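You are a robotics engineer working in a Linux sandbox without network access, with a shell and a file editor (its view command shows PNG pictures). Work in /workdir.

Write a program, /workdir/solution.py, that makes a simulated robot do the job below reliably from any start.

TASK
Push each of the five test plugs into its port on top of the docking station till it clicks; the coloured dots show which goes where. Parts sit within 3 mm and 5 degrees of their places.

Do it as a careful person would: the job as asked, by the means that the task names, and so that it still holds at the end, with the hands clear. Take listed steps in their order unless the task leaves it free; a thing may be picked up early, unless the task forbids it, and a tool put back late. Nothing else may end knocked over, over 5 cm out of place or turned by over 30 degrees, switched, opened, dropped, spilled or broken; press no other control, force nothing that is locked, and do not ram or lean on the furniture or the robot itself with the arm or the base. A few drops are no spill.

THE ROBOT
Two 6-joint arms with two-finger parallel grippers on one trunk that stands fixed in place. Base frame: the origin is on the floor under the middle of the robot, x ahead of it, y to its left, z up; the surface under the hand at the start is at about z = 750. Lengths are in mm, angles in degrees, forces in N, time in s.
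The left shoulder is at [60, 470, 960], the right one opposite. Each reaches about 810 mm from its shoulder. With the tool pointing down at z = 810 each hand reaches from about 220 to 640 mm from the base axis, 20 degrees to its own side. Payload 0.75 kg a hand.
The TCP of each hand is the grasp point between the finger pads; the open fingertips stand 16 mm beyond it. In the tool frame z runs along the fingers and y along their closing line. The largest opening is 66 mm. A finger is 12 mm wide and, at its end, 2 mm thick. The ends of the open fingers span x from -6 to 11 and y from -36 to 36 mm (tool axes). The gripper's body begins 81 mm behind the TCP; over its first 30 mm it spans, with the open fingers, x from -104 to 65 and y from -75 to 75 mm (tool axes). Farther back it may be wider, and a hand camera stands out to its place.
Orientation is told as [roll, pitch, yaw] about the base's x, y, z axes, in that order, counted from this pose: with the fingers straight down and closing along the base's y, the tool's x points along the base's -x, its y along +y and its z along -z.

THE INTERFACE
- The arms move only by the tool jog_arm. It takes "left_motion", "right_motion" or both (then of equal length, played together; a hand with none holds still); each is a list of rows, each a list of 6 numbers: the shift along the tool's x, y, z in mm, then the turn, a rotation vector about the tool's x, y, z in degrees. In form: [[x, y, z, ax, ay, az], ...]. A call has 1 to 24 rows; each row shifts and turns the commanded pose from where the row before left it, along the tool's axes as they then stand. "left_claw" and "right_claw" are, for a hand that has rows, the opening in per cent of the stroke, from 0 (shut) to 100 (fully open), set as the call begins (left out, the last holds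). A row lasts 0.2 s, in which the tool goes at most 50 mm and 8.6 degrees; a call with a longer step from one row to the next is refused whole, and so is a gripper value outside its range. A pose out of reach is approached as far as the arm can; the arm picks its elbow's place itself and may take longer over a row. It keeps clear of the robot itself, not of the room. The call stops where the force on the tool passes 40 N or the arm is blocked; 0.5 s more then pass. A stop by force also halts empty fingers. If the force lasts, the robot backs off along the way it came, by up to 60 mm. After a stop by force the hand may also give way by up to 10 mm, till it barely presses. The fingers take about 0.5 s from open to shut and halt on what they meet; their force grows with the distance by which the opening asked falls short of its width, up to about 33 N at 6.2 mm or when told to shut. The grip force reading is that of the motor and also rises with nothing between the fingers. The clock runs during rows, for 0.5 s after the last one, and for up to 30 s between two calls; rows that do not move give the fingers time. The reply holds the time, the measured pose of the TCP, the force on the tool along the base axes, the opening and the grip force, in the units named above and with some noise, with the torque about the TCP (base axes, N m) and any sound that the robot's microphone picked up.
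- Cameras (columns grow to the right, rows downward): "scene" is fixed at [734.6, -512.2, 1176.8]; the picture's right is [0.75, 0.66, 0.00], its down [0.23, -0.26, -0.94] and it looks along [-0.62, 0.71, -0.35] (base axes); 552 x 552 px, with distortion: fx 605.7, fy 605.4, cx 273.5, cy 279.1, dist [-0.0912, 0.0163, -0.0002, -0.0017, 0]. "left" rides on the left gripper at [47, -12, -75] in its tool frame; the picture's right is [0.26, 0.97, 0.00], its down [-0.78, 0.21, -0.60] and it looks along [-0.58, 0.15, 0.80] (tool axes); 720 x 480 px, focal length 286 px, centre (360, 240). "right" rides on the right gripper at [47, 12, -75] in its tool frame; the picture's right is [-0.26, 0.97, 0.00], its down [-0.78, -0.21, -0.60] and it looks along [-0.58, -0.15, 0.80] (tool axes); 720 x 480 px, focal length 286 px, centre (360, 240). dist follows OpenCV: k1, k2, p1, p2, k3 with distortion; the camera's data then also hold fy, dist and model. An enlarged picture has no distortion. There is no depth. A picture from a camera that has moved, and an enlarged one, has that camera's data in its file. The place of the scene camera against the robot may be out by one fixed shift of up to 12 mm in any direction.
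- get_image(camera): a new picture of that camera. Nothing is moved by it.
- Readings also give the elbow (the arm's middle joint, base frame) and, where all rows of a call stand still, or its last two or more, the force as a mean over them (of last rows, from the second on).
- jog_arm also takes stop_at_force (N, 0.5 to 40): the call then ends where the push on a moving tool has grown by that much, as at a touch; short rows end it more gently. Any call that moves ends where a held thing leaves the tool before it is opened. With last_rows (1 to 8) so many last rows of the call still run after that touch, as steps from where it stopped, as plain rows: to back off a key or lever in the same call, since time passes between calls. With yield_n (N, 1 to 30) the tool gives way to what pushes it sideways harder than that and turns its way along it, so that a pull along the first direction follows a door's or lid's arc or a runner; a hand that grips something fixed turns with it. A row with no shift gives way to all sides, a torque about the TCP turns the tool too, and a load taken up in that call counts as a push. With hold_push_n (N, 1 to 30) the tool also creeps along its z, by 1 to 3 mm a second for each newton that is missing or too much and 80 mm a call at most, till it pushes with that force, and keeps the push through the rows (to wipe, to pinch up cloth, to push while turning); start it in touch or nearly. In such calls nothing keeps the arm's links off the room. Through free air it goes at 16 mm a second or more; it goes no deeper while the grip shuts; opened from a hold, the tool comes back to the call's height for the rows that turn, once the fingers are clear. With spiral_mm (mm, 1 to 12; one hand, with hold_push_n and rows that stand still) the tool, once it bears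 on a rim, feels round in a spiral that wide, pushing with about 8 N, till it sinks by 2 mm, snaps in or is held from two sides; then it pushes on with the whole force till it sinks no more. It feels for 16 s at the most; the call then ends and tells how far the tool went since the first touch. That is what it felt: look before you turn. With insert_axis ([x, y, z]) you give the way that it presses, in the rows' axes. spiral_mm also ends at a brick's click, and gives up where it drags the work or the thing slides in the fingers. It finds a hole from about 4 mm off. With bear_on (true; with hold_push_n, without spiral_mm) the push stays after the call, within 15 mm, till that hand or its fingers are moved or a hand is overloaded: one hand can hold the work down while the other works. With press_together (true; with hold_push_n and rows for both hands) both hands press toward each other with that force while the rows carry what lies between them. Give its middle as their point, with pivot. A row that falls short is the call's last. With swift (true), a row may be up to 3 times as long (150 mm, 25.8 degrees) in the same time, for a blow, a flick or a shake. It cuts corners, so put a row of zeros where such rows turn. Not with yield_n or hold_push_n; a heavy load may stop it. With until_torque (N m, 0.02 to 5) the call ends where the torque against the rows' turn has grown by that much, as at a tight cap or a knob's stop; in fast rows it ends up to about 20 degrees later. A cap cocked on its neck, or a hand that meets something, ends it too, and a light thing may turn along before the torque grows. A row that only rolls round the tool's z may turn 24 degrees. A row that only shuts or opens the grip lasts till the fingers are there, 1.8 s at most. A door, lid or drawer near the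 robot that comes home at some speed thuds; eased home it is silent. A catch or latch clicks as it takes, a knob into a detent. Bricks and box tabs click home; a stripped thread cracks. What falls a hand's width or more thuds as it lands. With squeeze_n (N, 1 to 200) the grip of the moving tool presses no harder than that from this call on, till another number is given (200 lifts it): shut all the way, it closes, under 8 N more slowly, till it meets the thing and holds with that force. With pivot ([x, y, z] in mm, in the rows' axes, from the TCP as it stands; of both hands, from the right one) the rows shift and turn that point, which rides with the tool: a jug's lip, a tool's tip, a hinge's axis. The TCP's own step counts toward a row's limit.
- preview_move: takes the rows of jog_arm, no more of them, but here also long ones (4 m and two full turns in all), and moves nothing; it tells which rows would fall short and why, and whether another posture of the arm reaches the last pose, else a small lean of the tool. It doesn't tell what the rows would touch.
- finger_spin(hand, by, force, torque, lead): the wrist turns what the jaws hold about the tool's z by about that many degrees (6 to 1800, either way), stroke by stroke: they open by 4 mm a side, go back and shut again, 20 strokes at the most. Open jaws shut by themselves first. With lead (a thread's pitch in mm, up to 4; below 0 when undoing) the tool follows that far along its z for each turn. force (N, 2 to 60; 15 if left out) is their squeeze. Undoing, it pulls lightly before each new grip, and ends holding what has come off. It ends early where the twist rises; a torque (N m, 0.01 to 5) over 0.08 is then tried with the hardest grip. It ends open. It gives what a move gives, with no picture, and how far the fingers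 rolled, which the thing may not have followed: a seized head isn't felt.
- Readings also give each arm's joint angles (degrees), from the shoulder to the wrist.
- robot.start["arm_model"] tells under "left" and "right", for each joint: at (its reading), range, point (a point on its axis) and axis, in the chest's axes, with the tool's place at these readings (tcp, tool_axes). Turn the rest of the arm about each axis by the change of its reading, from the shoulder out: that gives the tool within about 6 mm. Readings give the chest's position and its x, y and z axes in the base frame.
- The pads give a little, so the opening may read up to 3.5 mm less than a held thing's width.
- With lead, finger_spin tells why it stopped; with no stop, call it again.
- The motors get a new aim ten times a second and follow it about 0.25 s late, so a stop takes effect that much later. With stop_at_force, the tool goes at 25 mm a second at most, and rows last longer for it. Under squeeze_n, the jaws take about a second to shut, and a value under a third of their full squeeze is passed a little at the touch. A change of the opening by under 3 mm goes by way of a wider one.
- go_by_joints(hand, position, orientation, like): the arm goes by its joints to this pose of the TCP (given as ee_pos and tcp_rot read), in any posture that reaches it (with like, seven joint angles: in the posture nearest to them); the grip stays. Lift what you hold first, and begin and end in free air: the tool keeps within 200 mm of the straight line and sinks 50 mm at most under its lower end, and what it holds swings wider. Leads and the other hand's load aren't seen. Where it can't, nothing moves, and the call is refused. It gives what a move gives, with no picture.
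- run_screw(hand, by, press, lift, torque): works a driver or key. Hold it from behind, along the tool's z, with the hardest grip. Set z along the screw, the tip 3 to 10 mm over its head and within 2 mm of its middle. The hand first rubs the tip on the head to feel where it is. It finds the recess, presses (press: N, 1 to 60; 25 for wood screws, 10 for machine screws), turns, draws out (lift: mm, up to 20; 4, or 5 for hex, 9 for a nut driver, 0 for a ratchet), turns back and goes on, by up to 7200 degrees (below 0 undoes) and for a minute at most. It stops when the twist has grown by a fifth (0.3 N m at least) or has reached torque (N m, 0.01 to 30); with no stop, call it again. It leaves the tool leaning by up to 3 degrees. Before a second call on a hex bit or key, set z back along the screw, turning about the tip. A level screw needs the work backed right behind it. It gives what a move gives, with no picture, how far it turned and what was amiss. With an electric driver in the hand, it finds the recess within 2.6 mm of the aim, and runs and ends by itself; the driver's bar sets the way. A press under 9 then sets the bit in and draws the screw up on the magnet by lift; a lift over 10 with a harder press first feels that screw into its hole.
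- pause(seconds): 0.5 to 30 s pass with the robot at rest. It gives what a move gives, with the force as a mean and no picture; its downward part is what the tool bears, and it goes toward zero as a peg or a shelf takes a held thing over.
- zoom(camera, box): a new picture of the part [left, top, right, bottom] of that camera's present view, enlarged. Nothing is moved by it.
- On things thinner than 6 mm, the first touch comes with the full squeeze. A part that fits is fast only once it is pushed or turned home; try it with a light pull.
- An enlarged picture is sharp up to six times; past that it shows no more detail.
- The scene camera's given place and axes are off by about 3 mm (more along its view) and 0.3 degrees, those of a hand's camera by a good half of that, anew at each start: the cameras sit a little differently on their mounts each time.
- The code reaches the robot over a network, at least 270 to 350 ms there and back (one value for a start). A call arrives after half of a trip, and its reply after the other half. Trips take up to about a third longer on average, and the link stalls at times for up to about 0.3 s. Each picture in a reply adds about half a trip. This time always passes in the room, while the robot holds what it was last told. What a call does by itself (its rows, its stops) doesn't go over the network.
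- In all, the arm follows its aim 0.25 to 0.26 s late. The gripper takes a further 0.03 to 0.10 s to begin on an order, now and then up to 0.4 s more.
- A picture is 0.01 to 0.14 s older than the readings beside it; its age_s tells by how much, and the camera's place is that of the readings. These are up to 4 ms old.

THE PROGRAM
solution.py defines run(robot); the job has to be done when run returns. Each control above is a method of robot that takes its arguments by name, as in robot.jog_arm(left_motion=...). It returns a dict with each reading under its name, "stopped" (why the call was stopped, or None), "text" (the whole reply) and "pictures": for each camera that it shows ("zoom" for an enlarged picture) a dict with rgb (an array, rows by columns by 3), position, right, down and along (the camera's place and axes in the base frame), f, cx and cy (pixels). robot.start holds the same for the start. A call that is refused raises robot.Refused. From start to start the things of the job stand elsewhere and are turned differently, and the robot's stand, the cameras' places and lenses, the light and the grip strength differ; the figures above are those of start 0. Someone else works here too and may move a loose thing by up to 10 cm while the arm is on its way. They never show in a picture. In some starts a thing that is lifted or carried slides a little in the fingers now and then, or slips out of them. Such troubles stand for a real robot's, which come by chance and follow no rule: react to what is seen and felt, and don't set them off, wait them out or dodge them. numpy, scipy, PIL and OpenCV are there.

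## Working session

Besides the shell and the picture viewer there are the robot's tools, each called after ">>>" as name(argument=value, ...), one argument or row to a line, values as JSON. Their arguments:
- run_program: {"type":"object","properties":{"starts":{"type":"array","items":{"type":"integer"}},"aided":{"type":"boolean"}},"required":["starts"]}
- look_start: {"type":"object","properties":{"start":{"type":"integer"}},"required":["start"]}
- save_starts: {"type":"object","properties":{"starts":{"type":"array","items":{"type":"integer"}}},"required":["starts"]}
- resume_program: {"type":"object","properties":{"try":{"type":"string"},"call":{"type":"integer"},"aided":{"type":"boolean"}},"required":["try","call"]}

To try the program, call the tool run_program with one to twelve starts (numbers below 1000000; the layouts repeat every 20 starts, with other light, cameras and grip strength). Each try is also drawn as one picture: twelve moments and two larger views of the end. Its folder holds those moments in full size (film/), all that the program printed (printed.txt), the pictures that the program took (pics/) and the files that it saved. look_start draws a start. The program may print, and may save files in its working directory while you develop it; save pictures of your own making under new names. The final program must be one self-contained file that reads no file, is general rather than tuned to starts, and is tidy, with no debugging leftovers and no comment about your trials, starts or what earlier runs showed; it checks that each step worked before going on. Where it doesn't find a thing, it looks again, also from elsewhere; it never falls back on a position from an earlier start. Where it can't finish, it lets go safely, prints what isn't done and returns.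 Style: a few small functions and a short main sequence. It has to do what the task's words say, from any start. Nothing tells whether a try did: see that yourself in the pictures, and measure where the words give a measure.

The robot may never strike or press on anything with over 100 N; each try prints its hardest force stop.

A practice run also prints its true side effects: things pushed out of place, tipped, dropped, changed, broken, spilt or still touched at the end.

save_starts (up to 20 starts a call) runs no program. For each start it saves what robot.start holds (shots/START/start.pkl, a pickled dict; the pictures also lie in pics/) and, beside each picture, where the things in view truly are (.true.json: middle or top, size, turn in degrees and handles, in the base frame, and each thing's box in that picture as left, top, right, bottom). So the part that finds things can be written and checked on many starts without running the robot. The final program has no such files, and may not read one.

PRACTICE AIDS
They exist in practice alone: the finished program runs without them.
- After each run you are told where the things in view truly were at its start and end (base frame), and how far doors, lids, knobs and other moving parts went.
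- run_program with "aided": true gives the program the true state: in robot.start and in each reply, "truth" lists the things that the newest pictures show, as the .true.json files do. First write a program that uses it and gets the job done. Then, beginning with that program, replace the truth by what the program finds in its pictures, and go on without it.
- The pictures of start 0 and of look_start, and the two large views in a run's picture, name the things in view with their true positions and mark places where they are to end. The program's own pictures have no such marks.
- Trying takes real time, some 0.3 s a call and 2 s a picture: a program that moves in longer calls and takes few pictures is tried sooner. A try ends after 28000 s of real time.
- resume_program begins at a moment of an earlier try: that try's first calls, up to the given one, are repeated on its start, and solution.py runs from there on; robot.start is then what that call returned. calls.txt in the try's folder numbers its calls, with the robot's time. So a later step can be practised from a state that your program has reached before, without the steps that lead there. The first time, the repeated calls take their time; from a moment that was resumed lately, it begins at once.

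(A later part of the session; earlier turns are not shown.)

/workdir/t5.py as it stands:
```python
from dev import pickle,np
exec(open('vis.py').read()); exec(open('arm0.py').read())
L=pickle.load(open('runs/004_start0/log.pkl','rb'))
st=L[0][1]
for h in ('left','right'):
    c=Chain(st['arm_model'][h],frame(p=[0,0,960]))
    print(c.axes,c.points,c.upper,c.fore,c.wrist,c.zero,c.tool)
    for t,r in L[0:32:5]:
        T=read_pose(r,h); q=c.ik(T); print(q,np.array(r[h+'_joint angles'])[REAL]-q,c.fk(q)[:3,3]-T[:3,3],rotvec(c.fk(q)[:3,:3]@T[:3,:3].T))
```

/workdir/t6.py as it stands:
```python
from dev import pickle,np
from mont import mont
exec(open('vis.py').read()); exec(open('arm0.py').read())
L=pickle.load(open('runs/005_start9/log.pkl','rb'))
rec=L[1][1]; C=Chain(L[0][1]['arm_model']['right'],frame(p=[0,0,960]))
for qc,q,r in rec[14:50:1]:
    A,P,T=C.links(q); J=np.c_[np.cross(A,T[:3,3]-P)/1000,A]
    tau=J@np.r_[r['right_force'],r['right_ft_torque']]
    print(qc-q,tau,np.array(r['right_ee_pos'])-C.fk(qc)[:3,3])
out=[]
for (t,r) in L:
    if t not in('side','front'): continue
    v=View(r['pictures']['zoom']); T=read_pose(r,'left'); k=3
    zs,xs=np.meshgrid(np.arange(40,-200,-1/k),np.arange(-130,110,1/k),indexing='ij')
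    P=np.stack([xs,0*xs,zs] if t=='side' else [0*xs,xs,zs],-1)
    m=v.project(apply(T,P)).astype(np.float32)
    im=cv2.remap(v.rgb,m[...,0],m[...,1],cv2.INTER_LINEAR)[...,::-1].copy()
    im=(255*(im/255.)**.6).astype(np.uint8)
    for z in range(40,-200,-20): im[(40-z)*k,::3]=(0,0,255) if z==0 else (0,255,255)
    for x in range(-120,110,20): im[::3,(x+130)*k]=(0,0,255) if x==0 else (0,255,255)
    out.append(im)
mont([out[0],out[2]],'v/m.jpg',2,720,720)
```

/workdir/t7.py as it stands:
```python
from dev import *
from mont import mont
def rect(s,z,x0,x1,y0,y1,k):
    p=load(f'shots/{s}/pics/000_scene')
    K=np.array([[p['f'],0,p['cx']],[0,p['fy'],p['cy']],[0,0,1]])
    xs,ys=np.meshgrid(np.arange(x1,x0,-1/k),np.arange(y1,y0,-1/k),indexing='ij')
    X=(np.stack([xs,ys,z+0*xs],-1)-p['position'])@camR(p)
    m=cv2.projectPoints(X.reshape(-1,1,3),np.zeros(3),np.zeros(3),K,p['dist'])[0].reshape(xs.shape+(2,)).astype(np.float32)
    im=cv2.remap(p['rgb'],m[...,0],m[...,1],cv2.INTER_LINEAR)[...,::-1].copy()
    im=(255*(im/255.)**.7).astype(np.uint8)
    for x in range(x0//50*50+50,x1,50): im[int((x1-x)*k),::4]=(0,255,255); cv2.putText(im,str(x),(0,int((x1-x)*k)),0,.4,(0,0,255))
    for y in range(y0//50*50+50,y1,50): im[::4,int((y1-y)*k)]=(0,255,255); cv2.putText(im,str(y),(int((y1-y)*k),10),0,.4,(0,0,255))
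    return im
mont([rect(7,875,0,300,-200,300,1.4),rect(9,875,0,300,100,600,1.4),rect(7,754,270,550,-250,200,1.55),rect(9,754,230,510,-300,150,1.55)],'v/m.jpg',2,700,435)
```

```bash
cd /workdir; grep -v "jog\|\[view" runs/008_start0/dbg.txt | cut -c1-230 | head -330
```

```text
   0.0 fingers left 84 [ 0.14  0.08 -0.17 -1.26 -0.5   0.58]
   0.0 fingers right 77 [ 0.1   0.   -0.18  0.62  0.41 -0.72]
  10.5 dock right [-2.43  0.23  0.32 -3.98  7.18 -4.56]
  10.5 calibrated [array([0., 0., 0., 0., 0., 0., 0., 0., 0.]), array([-0.  , -0.16, -0.55,  1.63, -1.14,  0.01, -0.  , -0.  ,  0.  ])] [ 362.72 -141.66  836.01] [0.   0.   6.06] cost 0.3 1
  16.5 dock right [-1.93 -2.53 -1.04  5.83  2.15  1.16]
  16.5 calibrated [array([0., 0., 0., 0., 0., 0., 0., 0., 0.]), array([-0.01, -0.69,  0.31,  1.31, -1.66,  6.88, -0.01,  0.18, -0.12])] [ 363.94 -143.26  835.71] [ 0.    0.   -0.76] cost 3.46 2
  23.2 dock right [ 0.22  0.37  0.05  0.85  0.17 -0.73]
  23.2 calibrated [array([0., 0., 0., 0., 0., 0., 0., 0., 0.]), array([ 0.  , -0.73,  0.36,  1.24, -1.74,  6.66,  0.02,  0.13, -0.15])] [ 364.46 -143.3   835.66] [ 0.    0.   -0.51] cost 4.71 3
  37.1 dock left [-0.58  0.79  0.96 -5.21 -3.66 -3.33]
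  37.1 calibrated [array([-0.29, -0.3 , -0.17, -0.6 ,  0.61, -1.14, -0.  ,  0.  , -0.  ]), array([ 0.13, -0.76,  0.41,  1.24, -1.76,  6.63,  0.01,  0.13, -0.15])] [ 363.59 -142.75  835.62] [ 0.    0.   -0.36] cost 4.88 4
  42.9 dock left [-0.03 -0.27  0.25  1.63 -0.87  0.69]
  42.9 calibrated [array([ 0.02, -0.98,  1.1 , -0.87,  0.11, -0.28, -0.01, -0.07, -0.03]), array([ 0.45, -0.93,  0.64,  1.25, -1.84,  6.41, -0.01,  0.14, -0.15])] [ 361.13 -141.73  835.6 ] [0.   0.   0.18] cost 6.05 5
  50.0 dock left [ 0.15  0.29  0.   -0.57  0.87 -0.85]
  50.0 calibrated [array([ 0.04, -0.84,  0.84, -0.94,  0.16, -0.25,  0.13, -0.21, -0.05]), array([ 0.39, -0.98,  0.71,  1.26, -1.86,  6.36, -0.02,  0.14, -0.15])] [ 361.25 -142.24  835.57] [0.   0.   0.18] cost 7.46 6
  54.2 == scan
  54.2    places green [(0.79, array([478.,  94., 778.]))]
  54.2 == far green
  54.2    find green 1.16 [479.46  94.26 762.05] [-0.01 -0.    1.  ] [1.16 1.15 0.94 0.7  0.68]
  54.2    TRUTH [([481.0, 89.0, 771.0], 102.0, 0)] dock [[360.0, -145.0, 797.0]]
  54.2    places yellow [(0.8, array([238.,  38., 773.])), (0.26, array([ 351., -260.,  760.]))]
  54.2 == far yellow
  54.2    find yellow 1.0 [237.49  38.45 758.77] [ 0.01 -0.    1.  ] [1.   0.99 0.99 0.59 0.58]
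  54.2    TRUTH [([241.0, 34.0, 768.0], -62.0, 0)] dock [[360.0, -145.0, 797.0]]
  54.2    places blue [(0.77, array([351.,  27., 754.])), (0.37, array([ 382., -256.,  757.])), (0.44, array([540.,  13., 754.])), (0.44, array([526., 168., 754.])), (0.31, array([528., 110., 754.])), (0.31, array([568., 174., 757
  54.2 == far blue
  54.2    find blue 1.08 [340.99  29.83 762.39] [ 0.04 -0.01  1.  ] [1.08 1.07 1.07 1.07]
  54.2    TRUTH [([341.0, 27.0, 783.0], 1.0, 0)] dock [[360.0, -145.0, 797.0]]
  54.2    places red [(0.73, array([418.,  31., 789.])), (0.75, array([418.,  32., 789.]))]
  54.2 == far red
  54.2    find red 1.01 [417.9   31.94 771.73] [-0.  0.  1.] [1.01 0.99 0.57 0.52 0.41]
  54.2    TRUTH [([421.0, 27.0, 784.0], 1.0, 0)] dock [[360.0, -145.0, 797.0]]
  54.2    places white [(0.81, array([330., 205., 756.])), (0.49, array([328., -63., 756.])), (0.62, array([407.,  12., 756.])), (0.48, array([ 323., -220.,  756.])), (0.62, array([348.,  11., 756.])), (0.38, array([216.,  91., 75
  54.2 == far white
  54.2    find white 1.05 [324.74 190.47 754.24] [0.34 0.94 0.  ] [1.05 0.9  0.49 0.48 0.32]
  54.2    TRUTH [([331.0, 192.0, 755.0], 160.0, 90)] dock [[360.0, -145.0, 797.0]]
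  68.6 == scan
  81.8 == scan
  86.0 == scan
  86.0 rack [377.91  31.58 750.  ] [0.   0.   0.52]
  86.0 PLAN green left 2.39 open 34.0 lean 45.0 [ 361.25 -142.24  835.57]
 112.8 == near green
 112.8    find green 1.13 [480.9   92.19 766.56] [ 0. -0.  1.] [1.13 1.13 1.07 1.06 0.66]
 112.8    TRUTH [([481.0, 89.0, 771.0], 102.0, 0)] dock [[360.0, -145.0, 797.0]]
 112.8    change [ 0.06  0.81  1.15  1.44 -2.07  4.51]
 115.0    miss [0.95 0.5  1.19] [-0.15  0.07  0.01]
 116.5 == between green
 116.5    refit green 0.77 3 [-0.77 -0.53  2.05  0.58  0.2  -0.09]
 118.6    miss [-1.49  0.27 -1.72] [0.4  0.26 0.15]
 118.6    grasp off [-1.63  1.35 -0.75] headroom 22.47
 124.4 == held green
 124.4    refit green 0.72 7 [-1.65 -4.44 -0.96 -2.31  0.34  0.29]
 124.4    TRUTH [([479.0, 90.0, 794.0], 105.0, 0)] dock [[360.0, -145.0, 797.0]]
 133.7 == over green
 133.7    refit green 0.83 7 [ 1.48  4.34  0.73  0.66 -0.3  -0.72]
 133.7    TRUTH [([361.0, -146.0, 892.0], 88.0, 5)] dock [[360.0, -145.0, 797.0]]
 133.7    port 95 [95, 16, 95, 95, 30, 95, 95] [-0.59 -0.01  0.05 -0.58 -1.4   0.89]
 136.6 == over green
 136.6    refit green 0.91 1 [ 0.05 -0.16  0.11 -0.08  0.05  0.13]
 136.6    TRUTH [([360.0, -145.0, 856.0], 89.0, 1)] dock [[360.0, -145.0, 797.0]]
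 136.6    port 44 [42, 44, 43, 42, 23, 43, 43] [-0.02 -0.01  0.07  0.37 -0.21  1.55]
 140.5    miss [ 1.4   2.53 -4.46] [0.23 0.5  0.06]
 141.5    miss [-1.91  0.47 -3.76] [ 0.43  0.43 -0.06]
 142.6    miss [-0.08  0.33 -2.95] [ 0.24 -0.05 -0.16]
 142.6 == last green
 142.6    TRUTH [([359.0, -148.0, 863.0], 90.0, 0)] dock [[360.0, -145.0, 797.0]]
 161.7    PRESSED green False [-3.73 -3.99 13.63]
 161.7    TRUTH [([363.0, -150.0, 857.0], 90.0, 1)] dock [[360.0, -145.0, 797.0]]
 165.2 == over green
 165.2    refit green 0.84 7 [ 0.07  1.21 -0.25  0.19 -0.1  -0.49]
 165.2    TRUTH [([359.0, -145.0, 857.0], 90.0, 2)] dock [[360.0, -145.0, 797.0]]
 165.2    port 45 [45, 45, 45, 45, 22, 45, 45] [ 0.24 -0.03  0.18  0.7   1.29  0.36]
 169.2    miss [-0.07  0.58 -3.62] [ 0.46  0.11 -0.1 ]
 169.2 == last green
 169.2    TRUTH [([360.0, -146.0, 864.0], 90.0, 1)] dock [[360.0, -145.0, 797.0]]
 183.1    PRESSED green False [-8.62 -0.89  0.45]
 183.1    TRUTH [([360.0, -150.0, 847.0], 91.0, 15)] dock [[360.0, -147.0, 797.0]]
 187.1 == over green
 187.1    refit green 0.89 7 [-0.96  7.59  1.26  0.33  0.21 -5.46]
 187.1    TRUTH [([360.0, -144.0, 886.0], 90.0, 14)] dock [[360.0, -136.0, 797.0]]
 187.1    port 90 [0, 9, 90, 90, 0, 0, 11] [-0.13 -0.09 -0.07 -0.52  8.78 -0.93]
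 192.0    miss [-1.03  0.44 -3.68] [ 0.26 -0.   -0.28]
 193.2    miss [ 2.02  0.68 -2.66] [0.05 0.1  0.35]
 194.2    miss [-0.61  1.25 -3.47] [0.14 0.27 0.3 ]
 195.3    miss [-1.46  0.1  -0.3 ] [ 0.16  0.05 -0.36]
 196.3 == last green
 196.3    TRUTH [([359.0, -137.0, 856.0], 90.0, 7)] dock [[360.0, -136.0, 797.0]]
 202.6    PRESSED green True [-7.08 -1.86  3.72]
 202.6    TRUTH [([361.0, -143.0, 845.0], 89.0, 9)] dock [[360.0, -141.0, 797.0]]
 210.7 PLAN yellow right 0.59 open 32.0 lean 10.0 [361.11 -97.24 835.57]
 229.2 == near yellow
 229.2    find yellow 0.9 [240.04  35.88 764.28] [0. 0. 1.] [0.9  0.62 0.59 0.56 0.53]
 229.2    TRUTH [([241.0, 34.0, 768.0], -62.0, 0)] dock [[360.0, -141.0, 797.0]]
 229.2    change [-0.21 -0.42  0.16  2.55 -2.57  5.51]
 231.3    miss [0.27 0.45 2.23] [ 0.22 -0.28 -0.27]
 232.8 == between yellow
 232.8    refit yellow 0.79 3 [-0.33 -0.24 -0.24 -0.07  0.41 -0.27]
 235.2    miss [-0.67 -0.36 -0.52] [-0.22 -0.01  0.21]
 235.2    grasp off [-0.07 -0.75 -0.52] headroom 16.53
 241.1 == held yellow
 241.1    refit yellow 0.67 7 [-0.17 -0.6  -0.53  1.11 -0.09 -0.47]
 241.1    TRUTH [([239.0, 32.0, 792.0], -62.0, 1)] dock [[360.0, -141.0, 797.0]]
 249.2 == over yellow
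 249.2    refit yellow 1.0 1 [-0.31  0.22  0.12  0.02  0.12  0.17]
 249.2    TRUTH [([362.0, -98.0, 889.0], -90.0, 1)] dock [[360.0, -141.0, 797.0]]
 249.2    port 46 [46, 0, 0, 46, 11, 0, 0] [ 0.13 -0.11 -0.26 -1.53  4.19  0.93]
 252.0 == over yellow
 252.0    refit yellow 0.98 1 [ 0.4  -0.62 -0.12  0.16  0.03 -0.75]
 252.0    TRUTH [([358.0, -96.0, 866.0], -90.0, 0)] dock [[360.0, -141.0, 797.0]]
 252.0    port 32 [32, 0, 32, 32, 0, 32, 32] [ 0.08 -0.02  0.43  0.85  0.24  0.74]
 256.3    miss [-0.25  0.3  -0.73] [ 0.06 -0.11  0.17]
 256.3 == last yellow
 256.3    TRUTH [([360.0, -96.0, 856.0], -90.0, 0)] dock [[360.0, -141.0, 797.0]]
 261.9    PRESSED yellow True [-0.47 -1.04  2.79]
 261.9    TRUTH [([361.0, -96.0, 846.0], -91.0, 1)] dock [[360.0, -141.0, 797.0]]
 269.1 PLAN red left 0.01 open 29.0 lean 20.0 [360.96 -52.24 835.57]
 283.6 == near red
 283.6    find red 1.06 [420.53  32.74 772.6 ] [0.02 0.   1.  ] [1.06 1.05 1.05 1.04]
 283.6    TRUTH [([421.0, 27.0, 784.0], 1.0, 0)] dock [[360.0, -141.0, 797.0]]
 283.6    change [-0.08  1.14  0.92  2.62  0.8   0.87]
 286.0    miss [ 2.74 -0.26  0.66] [-0.28 -0.05 -0.  ]
 287.2    miss [-0.23  1.4   0.56] [ 0.1  -0.24 -0.08]
 288.7 == between red
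 288.7    refit red 0.83 3 [-0.07 -0.17  0.25  0.42 -0.1   0.76]
 291.2    miss [ 0.15 -0.49 -0.03] [0.12 0.09 0.15]
 291.2    grasp off [ 0.13  0.51 -0.08] headroom 21.29
 297.1 == held red
 297.1    refit red 0.62 7 [-1.01 -4.61 -0.83 -1.58  0.44 -0.84]
 297.1    TRUTH [([419.0, 29.0, 806.0], 1.0, 2)] dock [[360.0, -141.0, 797.0]]
 307.4 == over red
 307.4    refit red 0.94 1 [ 0.93  2.8   0.09  0.26 -0.15  0.24]
 307.4    TRUTH [([362.0, -59.0, 894.0], -91.0, 2)] dock [[360.0, -141.0, 797.0]]
 307.4    port 65 [65, 12, 65, 65, 18, 65, 14] [-0.2   0.03 -0.03 -1.    1.8   1.09]
 310.8 == over red
 310.8    refit red 0.91 1 [-0.34 -0.32  0.45  0.22 -0.01 -0.87]
 310.8    TRUTH [([357.0, -50.0, 859.0], -91.0, 0)] dock [[360.0, -141.0, 797.0]]
 310.8    port 21 [21, 21, 21, 0, 0, 21, 21] [0.04 0.01 0.21 0.83 0.   0.44]
 315.0    miss [-0.66  0.91 -6.08] [ 0.22  0.33 -0.04]
 316.1    miss [-0.92  2.69 -6.76] [0.62 0.43 0.13]
 317.2    miss [-0.46  0.16 -0.86] [ 0.42 -0.05 -0.19]
 317.2 == last red
 317.2    TRUTH [([360.0, -54.0, 860.0], -90.0, 1)] dock [[360.0, -141.0, 797.0]]
 325.9    PRESSED red True [1.11 0.3  1.18]
 325.9    TRUTH [([360.0, -55.0, 849.0], -90.0, 1)] dock [[360.0, -142.0, 797.0]]
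 334.1 PLAN white left 10.9 open 31.0 lean -90.0 [282.28 168.51 755.5 ]
 352.6 == near white
 352.6    find white 1.04 [325.47 189.99 758.61] [0.33 0.94 0.02] [1.04 0.92 0.45 0.45 0.45]
 352.6    TRUTH [([331.0, 192.0, 755.0], 160.0, 90)] dock [[360.0, -142.0, 797.0]]
 352.6    change [ 0.79 -0.41  0.57  0.74 -0.48  4.37]
 355.6    miss [ 0.6  -1.63 -0.86] [-0.16 -0.1  -0.2 ]
 356.7    miss [ 0.95 -0.11  0.33] [-0.06  0.18 -0.19]
 358.2 == between white
 358.2    refit white 0.88 3 [ 0.75 -0.11  0.08  0.3   0.25  0.34]
 360.6    miss [-0.85  0.35 -0.06] [0.18 0.01 0.32]
 360.6    grasp off [-0.09  0.89  1.92] headroom -0.77
 366.5 == held white
 366.5    refit white 0.44 7 [-0.03  2.79 -0.91  0.87  0.16  2.02]
 366.5    TRUTH [([329.0, 192.0, 781.0], 160.0, 90)] dock [[360.0, -142.0, 797.0]]
 386.3 == down white
 386.3    refit white 0.36 7 [ 0.01  3.64 -0.81  0.46  0.05  1.96]
 386.3    TRUTH [([285.0, 158.0, 785.0], 0.0, 90)] dock [[360.0, -142.0, 797.0]]
 397.9    TRUTH [([283.0, 155.0, 755.0], -1.0, 90)] dock [[360.0, -142.0, 797.0]]
 400.8 PLAN white right 6.48 open 31.0 lean 50.0 [ 361.54 -232.24  835.57]
 422.3 == near white
 422.3    find white 1.01 [281.62 166.25 760.73] [ 0.   -1.    0.02] [1.01 1.01 0.97 0.95 0.48]
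 422.3    TRUTH [([283.0, 155.0, 755.0], -1.0, 90)] dock [[360.0, -142.0, 797.0]]
 422.3    change [-1.13 -0.01  0.2  -0.61 -0.68  5.23]
 425.5    miss [-1.59 -0.56 -2.36] [-0.38  0.23  0.09]
 426.6    miss [-1.37 -0.18 -2.13] [-0.25  0.    0.1 ]
 428.3 == between white
 428.3    refit white 0.83 3 [-2.68 -0.25  0.26  0.61 -0.81  2.07]
 430.6    miss [-0.42  0.08 -0.43] [-0.13  0.06  0.02]
 430.6    grasp off [-1.01  0.4   1.23] headroom 0.05
 436.5 == held white
 436.5    refit white 0.71 7 [-0.09  0.92 -0.14  0.4   0.15  0.82]
 436.5    TRUTH [([281.0, 154.0, 776.0], 0.0, 89)] dock [[360.0, -142.0, 797.0]]
 449.5 == over white
 449.5    refit white 0.43 7 [-0.16  0.04  0.09  0.7  -0.03 -0.9 ]
 449.5    TRUTH [([359.0, -233.0, 890.0], 96.0, 3)] dock [[360.0, -142.0, 797.0]]
 449.5    port 33 [0, 33, 33, 0, 0, 0, 0] [-0.29 -0.06  0.47  2.57  4.07  1.87]
 453.1 == over white
 453.1    refit white 0.48 7 [-0.01 -0.11  0.01  0.32 -0.09 -0.22]
 453.1    TRUTH [([363.0, -230.0, 869.0], 96.0, 3)] dock [[360.0, -142.0, 797.0]]
 453.1    port 85 [85, 85, 85, 35, 35, 85, 85] [ 0.54 -0.41 -0.59  0.78  0.16  1.44]
 457.7    miss [-0.89 -0.61 -1.45] [-0.07 -0.1  -0.28]
 458.8    miss [0.42 0.68 1.39] [-0.09  0.16 -0.04]
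 458.8 == last white
 458.8    TRUTH [([361.0, -231.0, 859.0], 96.0, 3)] dock [[360.0, -142.0, 797.0]]
 463.6    PRESSED white True [ 0.58 -2.04  0.36]
 463.6    TRUTH [([363.0, -230.0, 843.0], 96.0, 4)] dock [[361.0, -142.0, 797.0]]
 477.2 == inspect
 477.2    refit green 0.92 1 [ 2.97  0.5  -0.29 -0.48 -0.62  2.53]
 477.2    TRUTH [([360.0, -143.0, 846.0], 90.0, 3)] dock [[360.0, -142.0, 797.0]]
 477.2    refit red 0.95 1 [-0.12 -0.34  0.37 -0.61 -1.2   1.8 ]
 477.2    TRUTH [([360.0, -54.0, 849.0], -90.0, 1)] dock [[360.0, -142.0, 797.0]]
 477.2    refit white 0.72 3 [-0.15  0.22  0.02 -1.22  0.71  3.07]
 477.2    TRUTH [([360.0, -230.0, 843.0], 97.0, 1)] dock [[360.0, -142.0, 797.0]]
 477.2 NOT HOME white
 477.2    refit yellow 0.93 1 [ 0.06  0.33 -0.85 -0.73 -0.71  2.39]
 477.2    TRUTH [([360.0, -98.0, 846.0], -91.0, 0)] dock [[360.0, -142.0, 797.0]]
 490.9 == scan
 495.0 == scan
 508.2 == scan
 512.4 == scan
 518.7 == inspect
 518.7    refit green 0.92 1 [ 2.98  0.6  -0.16 -0.59 -0.54  2.49]
 518.7    TRUTH [([360.0, -143.0, 846.0], 90.0, 3)] dock [[360.0, -142.0, 797.0]]
 518.7    refit red 0.96 1 [-0.08 -0.26  0.39 -0.68 -1.13  1.67]
 518.7    TRUTH [([360.0, -54.0, 849.0], -90.0, 1)] dock [[360.0, -142.0, 797.0]]
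 518.7    refit white 0.74 3 [-0.13  0.28  0.09 -1.35  0.76  2.86]
 518.7    TRUTH [([360.0, -230.0, 843.0], 97.0, 1)] dock [[360.0, -142.0, 797.0]]
 518.7    refit yellow 0.93 1 [-0.3   0.49 -0.97 -0.7  -0.45  1.84]
 518.7    TRUTH [([360.0, -98.0, 846.0], -91.0, 0)] dock [[360.0, -142.0, 797.0]]
 532.3 == scan
 536.4 == scan
 549.6 == scan
 553.7 == scan
 559.6 == inspect
 559.6    refit green 0.92 1 [ 2.99  0.54 -0.26 -0.56 -0.51  2.31]
 559.6    TRUTH [([360.0, -143.0, 846.0], 90.0, 3)] dock [[360.0, -142.0, 797.0]]
 559.6    refit red 0.97 1 [-0.03 -0.27  0.39 -0.68 -1.09  1.68]
 559.6    TRUTH [([360.0, -54.0, 849.0], -90.0, 1)] dock [[360.0, -142.0, 797.0]]
 559.6    refit white 0.74 3 [-0.05  0.3   0.1  -1.42  0.78  2.83]
 559.6    TRUTH [([360.0, -230.0, 843.0], 97.0, 1)] dock [[360.0, -142.0, 797.0]]
 559.6    refit yellow 0.94 1 [-0.08  0.44 -0.87 -0.81 -0.58  1.99]
 559.6    TRUTH [([360.0, -98.0, 846.0], -91.0, 0)] dock [[360.0, -142.0, 797.0]]
```

View /workdir/runs/008_start0/film.png

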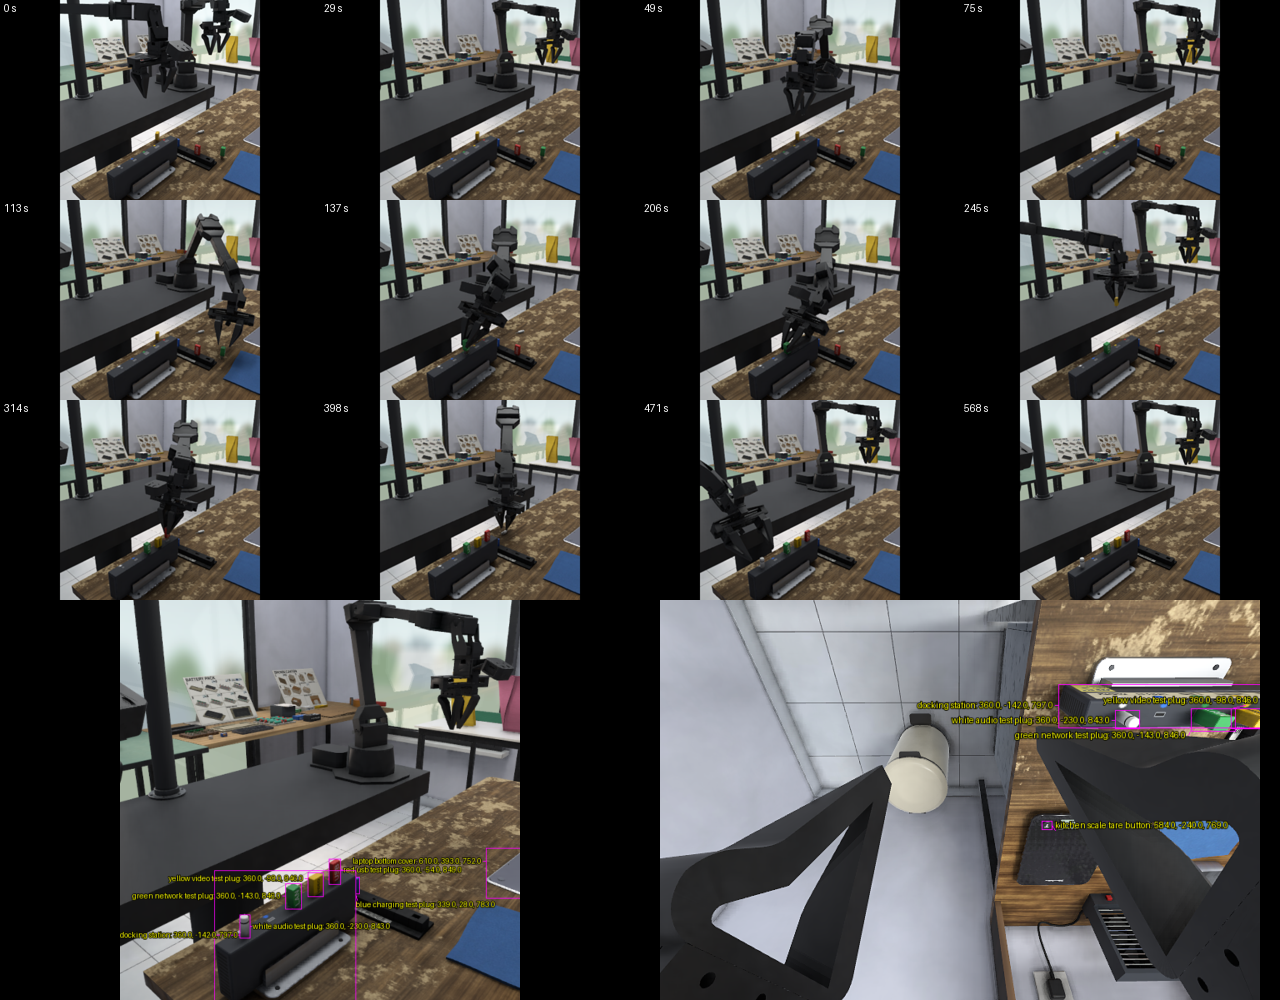

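```bash
cd /workdir; awk '$1>=86 && $1<=212' runs/008_start0/dbg.txt | grep -v "\[view\|refit" | cut -c1-330; awk '$1>=297 && $1<=327' runs/008_start0/dbg.txt | grep -v "\[view\|refit" | cut -c1-300
```

```text
  86.0       jog r 14  [ 260.26 -111.45 1029.21] F [ 7.1 10.7  3.8] w 66.2  
  86.0 == scan
  86.0 rack [377.91  31.58 750.  ] [0.   0.   0.52]
  86.0 PLAN green left 2.39 open 34.0 lean 45.0 [ 361.25 -142.24  835.57]
 100.0       jog l 1 {'left_claw': 51.515151515151516} [ 328.9   400.84 1016.44] F [ 7.7 -1.3  2.6] w 33.9  
 105.5       jog r 23  [ 329.46 -399.08 1021.63] F [8.  2.8 4. ] w 66.2  
 110.2       jog l 19  [476.54  96.6  924.49] F [-8.8  6.6  1.9] w 33.9  
 112.8       jog l 9  [481.79  96.97 821.52] F [ 0.2 -0.4  3.4] w 33.9  
 112.8 == near green
 112.8    find green 1.13 [480.9   92.19 766.56] [ 0. -0.  1.] [1.13 1.13 1.07 1.06 0.66]
 112.8    TRUTH [([481.0, 89.0, 771.0], 102.0, 0)] dock [[360.0, -145.0, 797.0]]
 112.8    change [ 0.06  0.81  1.15  1.44 -2.07  4.51]
 115.0       jog l 1  [479.45  94.05 813.81] F [-7.5  7.1  3.5] w 33.9  
 115.0    miss [0.95 0.5  1.19] [-0.15  0.07  0.01]
 116.5       jog l 3  [479.69  93.32 800.35] F [-8.2  4.2  5.2] w 33.9  
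 116.5 == between green
 118.6       jog l 3  [482.11  94.9  795.55] F [ 3.3 -0.9  3. ] w 33.9  
 118.6    miss [-1.49  0.27 -1.72] [0.4  0.26 0.15]
 118.6    grasp off [-1.63  1.35 -0.75] headroom 22.47
 120.3       jog l 3 {'left_claw': 28.78787878787879} [481.12  95.81 794.36] F [ 0.9 -0.1  3.4] w 19.0  
 122.1       jog l 4 {'left_claw': 0.0} [481.33  95.51 794.06] F [1.3 1.4 4.1] w 12.6  
 124.4       jog l 7  [478.98  96.67 816.31] F [ 8.1 -4.9 -7.2] w 12.6  
 124.4 == held green
 124.4    TRUTH [([479.0, 90.0, 794.0], 105.0, 0)] dock [[360.0, -145.0, 797.0]]
 127.8       jog l 8  [476.59  97.54 928.67] F [ 0.1  1.  -6.2] w 12.6  
 132.3       jog l 18  [ 360.64 -140.06  934.59] F [-12.3  19.2  -1.6] w 12.6  
 133.7       jog l 2  [ 361.92 -140.84  914.72] F [ 2.2 -3.6  3.9] w 12.6  
 133.7 == over green
 133.7    TRUTH [([361.0, -146.0, 892.0], 88.0, 5)] dock [[360.0, -145.0, 797.0]]
 133.7    port 95 [95, 16, 95, 95, 30, 95, 95] [-0.59 -0.01  0.05 -0.58 -1.4   0.89]
 136.6       jog l 3  [ 361.52 -139.4   878.39] F [ 13.7 -18.6  -2.9] w 12.6  
 136.6 == over green
 136.6    TRUTH [([360.0, -145.0, 856.0], 89.0, 1)] dock [[360.0, -145.0, 797.0]]
 136.6    port 44 [42, 44, 43, 42, 23, 43, 43] [-0.02 -0.01  0.07  0.37 -0.21  1.55]
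 139.2       jog l 3  [ 360.48 -140.77  885.97] F [ 11.4 -15.7  -4. ] w 12.6  
 140.5       jog l 2  [ 359.19 -143.19  886.6 ] F [ 2.2 -3.   1.2] w 12.6  
 140.5    miss [ 1.4   2.53 -4.46] [0.23 0.5  0.06]
 141.5       jog l 1  [ 362.54 -141.    885.89] F [ 1.4 -2.   1.2] w 12.6  
 141.5    miss [-1.91  0.47 -3.76] [ 0.43  0.43 -0.06]
 142.6       jog l 1  [ 361.06 -140.99  885.08] F [-5.4  7.9  1.6] w 12.6  
 142.6    miss [-0.08  0.33 -2.95] [ 0.24 -0.05 -0.16]
 142.6 == last green
 142.6    TRUTH [([359.0, -148.0, 863.0], 90.0, 0)] dock [[360.0, -145.0, 797.0]]
 161.7       jog l 2 {'hold_push_n': 20, 'spiral_mm': 4, 'insert_axis': [0.719448515335844, 0.0009313333692698518, 0.6945451507275864]} [ 364.89 -143.32  879.18] F [ 4.8 -5.2 13.3] w 12.6  the left tool went since the first touch: [2.8, 0.9, -0.3]
 161.7    PRESSED green False [-3.73 -3.99 13.63]
 161.7    TRUTH [([363.0, -150.0, 857.0], 90.0, 1)] dock [[360.0, -145.0, 797.0]]
 163.9       jog l 7  [ 362.48 -138.7   877.8 ] F [-3.5  3.1 -3.3] w 12.6  
 165.2       jog l 2  [ 360.34 -138.87  879.01] F [-0.2  1.  -5.6] w 12.6  
 165.2 == over green
 165.2    TRUTH [([359.0, -145.0, 857.0], 90.0, 2)] dock [[360.0, -145.0, 797.0]]
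 165.2    port 45 [45, 45, 45, 45, 22, 45, 45] [ 0.24 -0.03  0.18  0.7   1.29  0.36]
 167.9       jog l 2  [ 360.55 -140.18  886.66] F [ 11.4 -17.4  -4.6] w 12.6  
 169.2       jog l 2  [ 361.6  -139.8   885.85] F [ 5.4 -7.5  2.7] w 12.6  
 169.2    miss [-0.07  0.58 -3.62] [ 0.46  0.11 -0.1 ]
 169.2 == last green
 169.2    TRUTH [([360.0, -146.0, 864.0], 90.0, 1)] dock [[360.0, -145.0, 797.0]]
 183.1       jog l 2 {'hold_push_n': 25, 'spiral_mm': 5, 'insert_axis': [0.733880612834658, -0.00691624720272248, 0.6792432639563363]} [ 361.82 -145.84  865.9 ] F [-2.9  5.6  1.3] w 12.6 stopped in row 2 (left hand): it sank and bears again, or is held from two sides; the commanded pose is now the measured one the left tool went
 183.1    PRESSED green False [-8.62 -0.89  0.45]
 183.1    TRUTH [([360.0, -150.0, 847.0], 91.0, 15)] dock [[360.0, -147.0, 797.0]]
 185.4       jog l 7  [ 359.79 -143.02  867.08] F [  0.   -2.  -12.1] w 12.6  
 187.1       jog l 4  [ 361.22 -140.71  905.45] F [-1.4  0.6 -5.9] w 12.6  
 187.1 == over green
 187.1    TRUTH [([360.0, -144.0, 886.0], 90.0, 14)] dock [[360.0, -136.0, 797.0]]
 187.1    port 90 [0, 9, 90, 90, 0, 0, 11] [-0.13 -0.09 -0.07 -0.52  8.78 -0.93]
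 190.7       jog l 7  [ 362.37 -132.01  882.03] F [ 4.2 -7.1  0.5] w 12.6  
 192.0       jog l 2  [ 362.54 -132.02  881.44] F [ 1.7 -2.3  1.3] w 12.6  
 192.0    miss [-1.03  0.44 -3.68] [ 0.26 -0.   -0.28]
 193.2       jog l 1  [ 359.46 -132.4   880.43] F [-4.8  6.7  2.3] w 12.6  
 193.2    miss [ 2.02  0.68 -2.66] [0.05 0.1  0.35]
 194.2       jog l 1  [ 361.97 -132.92  881.23] F [-9.3 12.3  1.7] w 12.6  
 194.2    miss [-0.61  1.25 -3.47] [0.14 0.27 0.3 ]
 195.3       jog l 1  [ 362.94 -131.74  878.06] F [ 2.1 -3.5  2.1] w 12.6  
 195.3    miss [-1.46  0.1  -0.3 ] [ 0.16  0.05 -0.36]
 196.3       jog l 1  [ 361.63 -131.03  876.76] F [-6.2 10.3  2.8] w 12.6  
 196.3 == last green
 196.3    TRUTH [([359.0, -137.0, 856.0], 90.0, 7)] dock [[360.0, -136.0, 797.0]]
 202.6       jog l 2 {'hold_push_n': 30, 'spiral_mm': 6, 'insert_axis': [0.8126132031968201, 0.02272580874000002, 0.5823601287925857]} [ 363.13 -137.86  864.96] F [-4.9  7.4  3.2] w 12.6 stopped in row 2 (left hand): it sank and bears again, or is held from two sides; the commanded pose is now the measured one the left tool went
 202.6    PRESSED green True [-7.08 -1.86  3.72]
 202.6    TRUTH [([361.0, -143.0, 845.0], 89.0, 9)] dock [[360.0, -141.0, 797.0]]
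 205.6       jog l 5 {'left_claw': 27.272727272727273} [ 362.74 -137.75  865.15] F [-2.2  1.6 -0.4] w 17.8  
 207.2       jog l 3 {'left_claw': 37.878787878787875} [ 362.34 -137.84  865.35] F [-3.3  3.8 -0.4] w 25.1  
 209.3       jog l 6  [ 363.13 -136.07  884.41] F [ 4.2 -5.5 -5.9] w 25.1  
 210.7       jog l 3  [ 363.65 -137.23  923.77] F [-1.   0.2 -6.5] w 25.1  
 210.7 PLAN yellow right 0.59 open 32.0 lean 10.0 [361.11 -97.24 835.57]
 297.1       jog l 7  [419.91  34.05 824.61] F [-0.6  0.9 -5.6] w 7.8  
 297.1 == held red
 297.1    TRUTH [([419.0, 29.0, 806.0], 1.0, 2)] dock [[360.0, -141.0, 797.0]]
 300.6       jog l 7  [419.81  33.81 922.76] F [ 1.   0.  -5.6] w 7.8  
 306.1       jog l 23  [361.31 -52.42 939.35] F [-4.8  7.5 -0.4] w 7.8  
 307.4       jog l 2  [362.01 -57.33 913.41] F [ 2.7 -3.1  4.2] w 7.8  
 307.4 == over red
 307.4    TRUTH [([362.0, -59.0, 894.0], -91.0, 2)] dock [[360.0, -141.0, 797.0]]
 307.4    port 65 [65, 12, 65, 65, 18, 65, 14] [-0.2   0.03 -0.03 -1.    1.8   1.09]
 310.8       jog l 4  [357.64 -48.12 878.35] F [ 11.8 -18.5  -1.9] w 7.8  
 310.8 == over red
 310.8    TRUTH [([357.0, -50.0, 859.0], -91.0, 0)] dock [[360.0, -141.0, 797.0]]
 310.8    port 21 [21, 21, 21, 0, 0, 21, 21] [0.04 0.01 0.21 0.83 0.   0.44]
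 314.0       jog l 2  [358.9  -50.53 880.02] F [-5.5  8.7 -4.4] w 7.8  
 315.0       jog l 1  [360.34 -52.43 884.94] F [-8.4 12.8 -2.3] w 7.8  
 315.0    miss [-0.66  0.91 -6.08] [ 0.22  0.33 -0.04]
 316.1       jog l 1  [360.53 -53.94 885.63] F [ 0.6 -1.6  3.5] w 7.8  
 316.1    miss [-0.92  2.69 -6.76] [0.62 0.43 0.13]
 317.2       jog l 1  [360.39 -51.54 879.72] F [ 1.  -3.   4.4] w 7.8  
 317.2    miss [-0.46  0.16 -0.86] [ 0.42 -0.05 -0.19]
 317.2 == last red
 317.2    TRUTH [([360.0, -54.0, 860.0], -90.0, 1)] dock [[360.0, -141.0, 797.0]]
 325.9       jog l 2 {'hold_push_n': 20, 'spiral_mm': 4, 'insert_axis': [0.31773022052496, 0.006524476962692382, 0.94815870937598]} [359.79 -51.56 867.56] F [-3.5  4.8 -0.1] w 7.8 stopped in row 2 (left hand): it sank and bears again, or is held from two sides; the commanded pose is now the measured
 325.9    PRESSED red True [1.11 0.3  1.18]
 325.9    TRUTH [([360.0, -55.0, 849.0], -90.0, 1)] dock [[360.0, -142.0, 797.0]]
```

```bash
cd /workdir; sed -n '20,24p' runs/008_start0/calls.txt | cut -c1-400; ls runs/008_start0 | head -20; ls runs/008_start0/pics | head; grep -n "STICTION\|lead" e2.py e3.py t5.py t6.py t7.py arm0.py 2>/dev/null | head -20
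```

```text
20 42.9 s jog_arm
21 43.3 s get_image
22 48.9 s jog_arm
23 50.0 s jog_arm
24 50.4 s get_image
calls.txt
dbg.txt
film
film.png
pics
printed.txt
solution.py
view000.pkl
view001.pkl
view002.pkl
view003.pkl
view004.pkl
view005.pkl
view006.pkl
view007.pkl
view008.pkl
view009.pkl
view010.pkl
view011.pkl
view012.pkl
000_left.json
000_left.png
000_right.json
000_right.png
000_scene.json
000_scene.png
001_zoom.json
001_zoom.png
002_zoom.json
002_zoom.png
```

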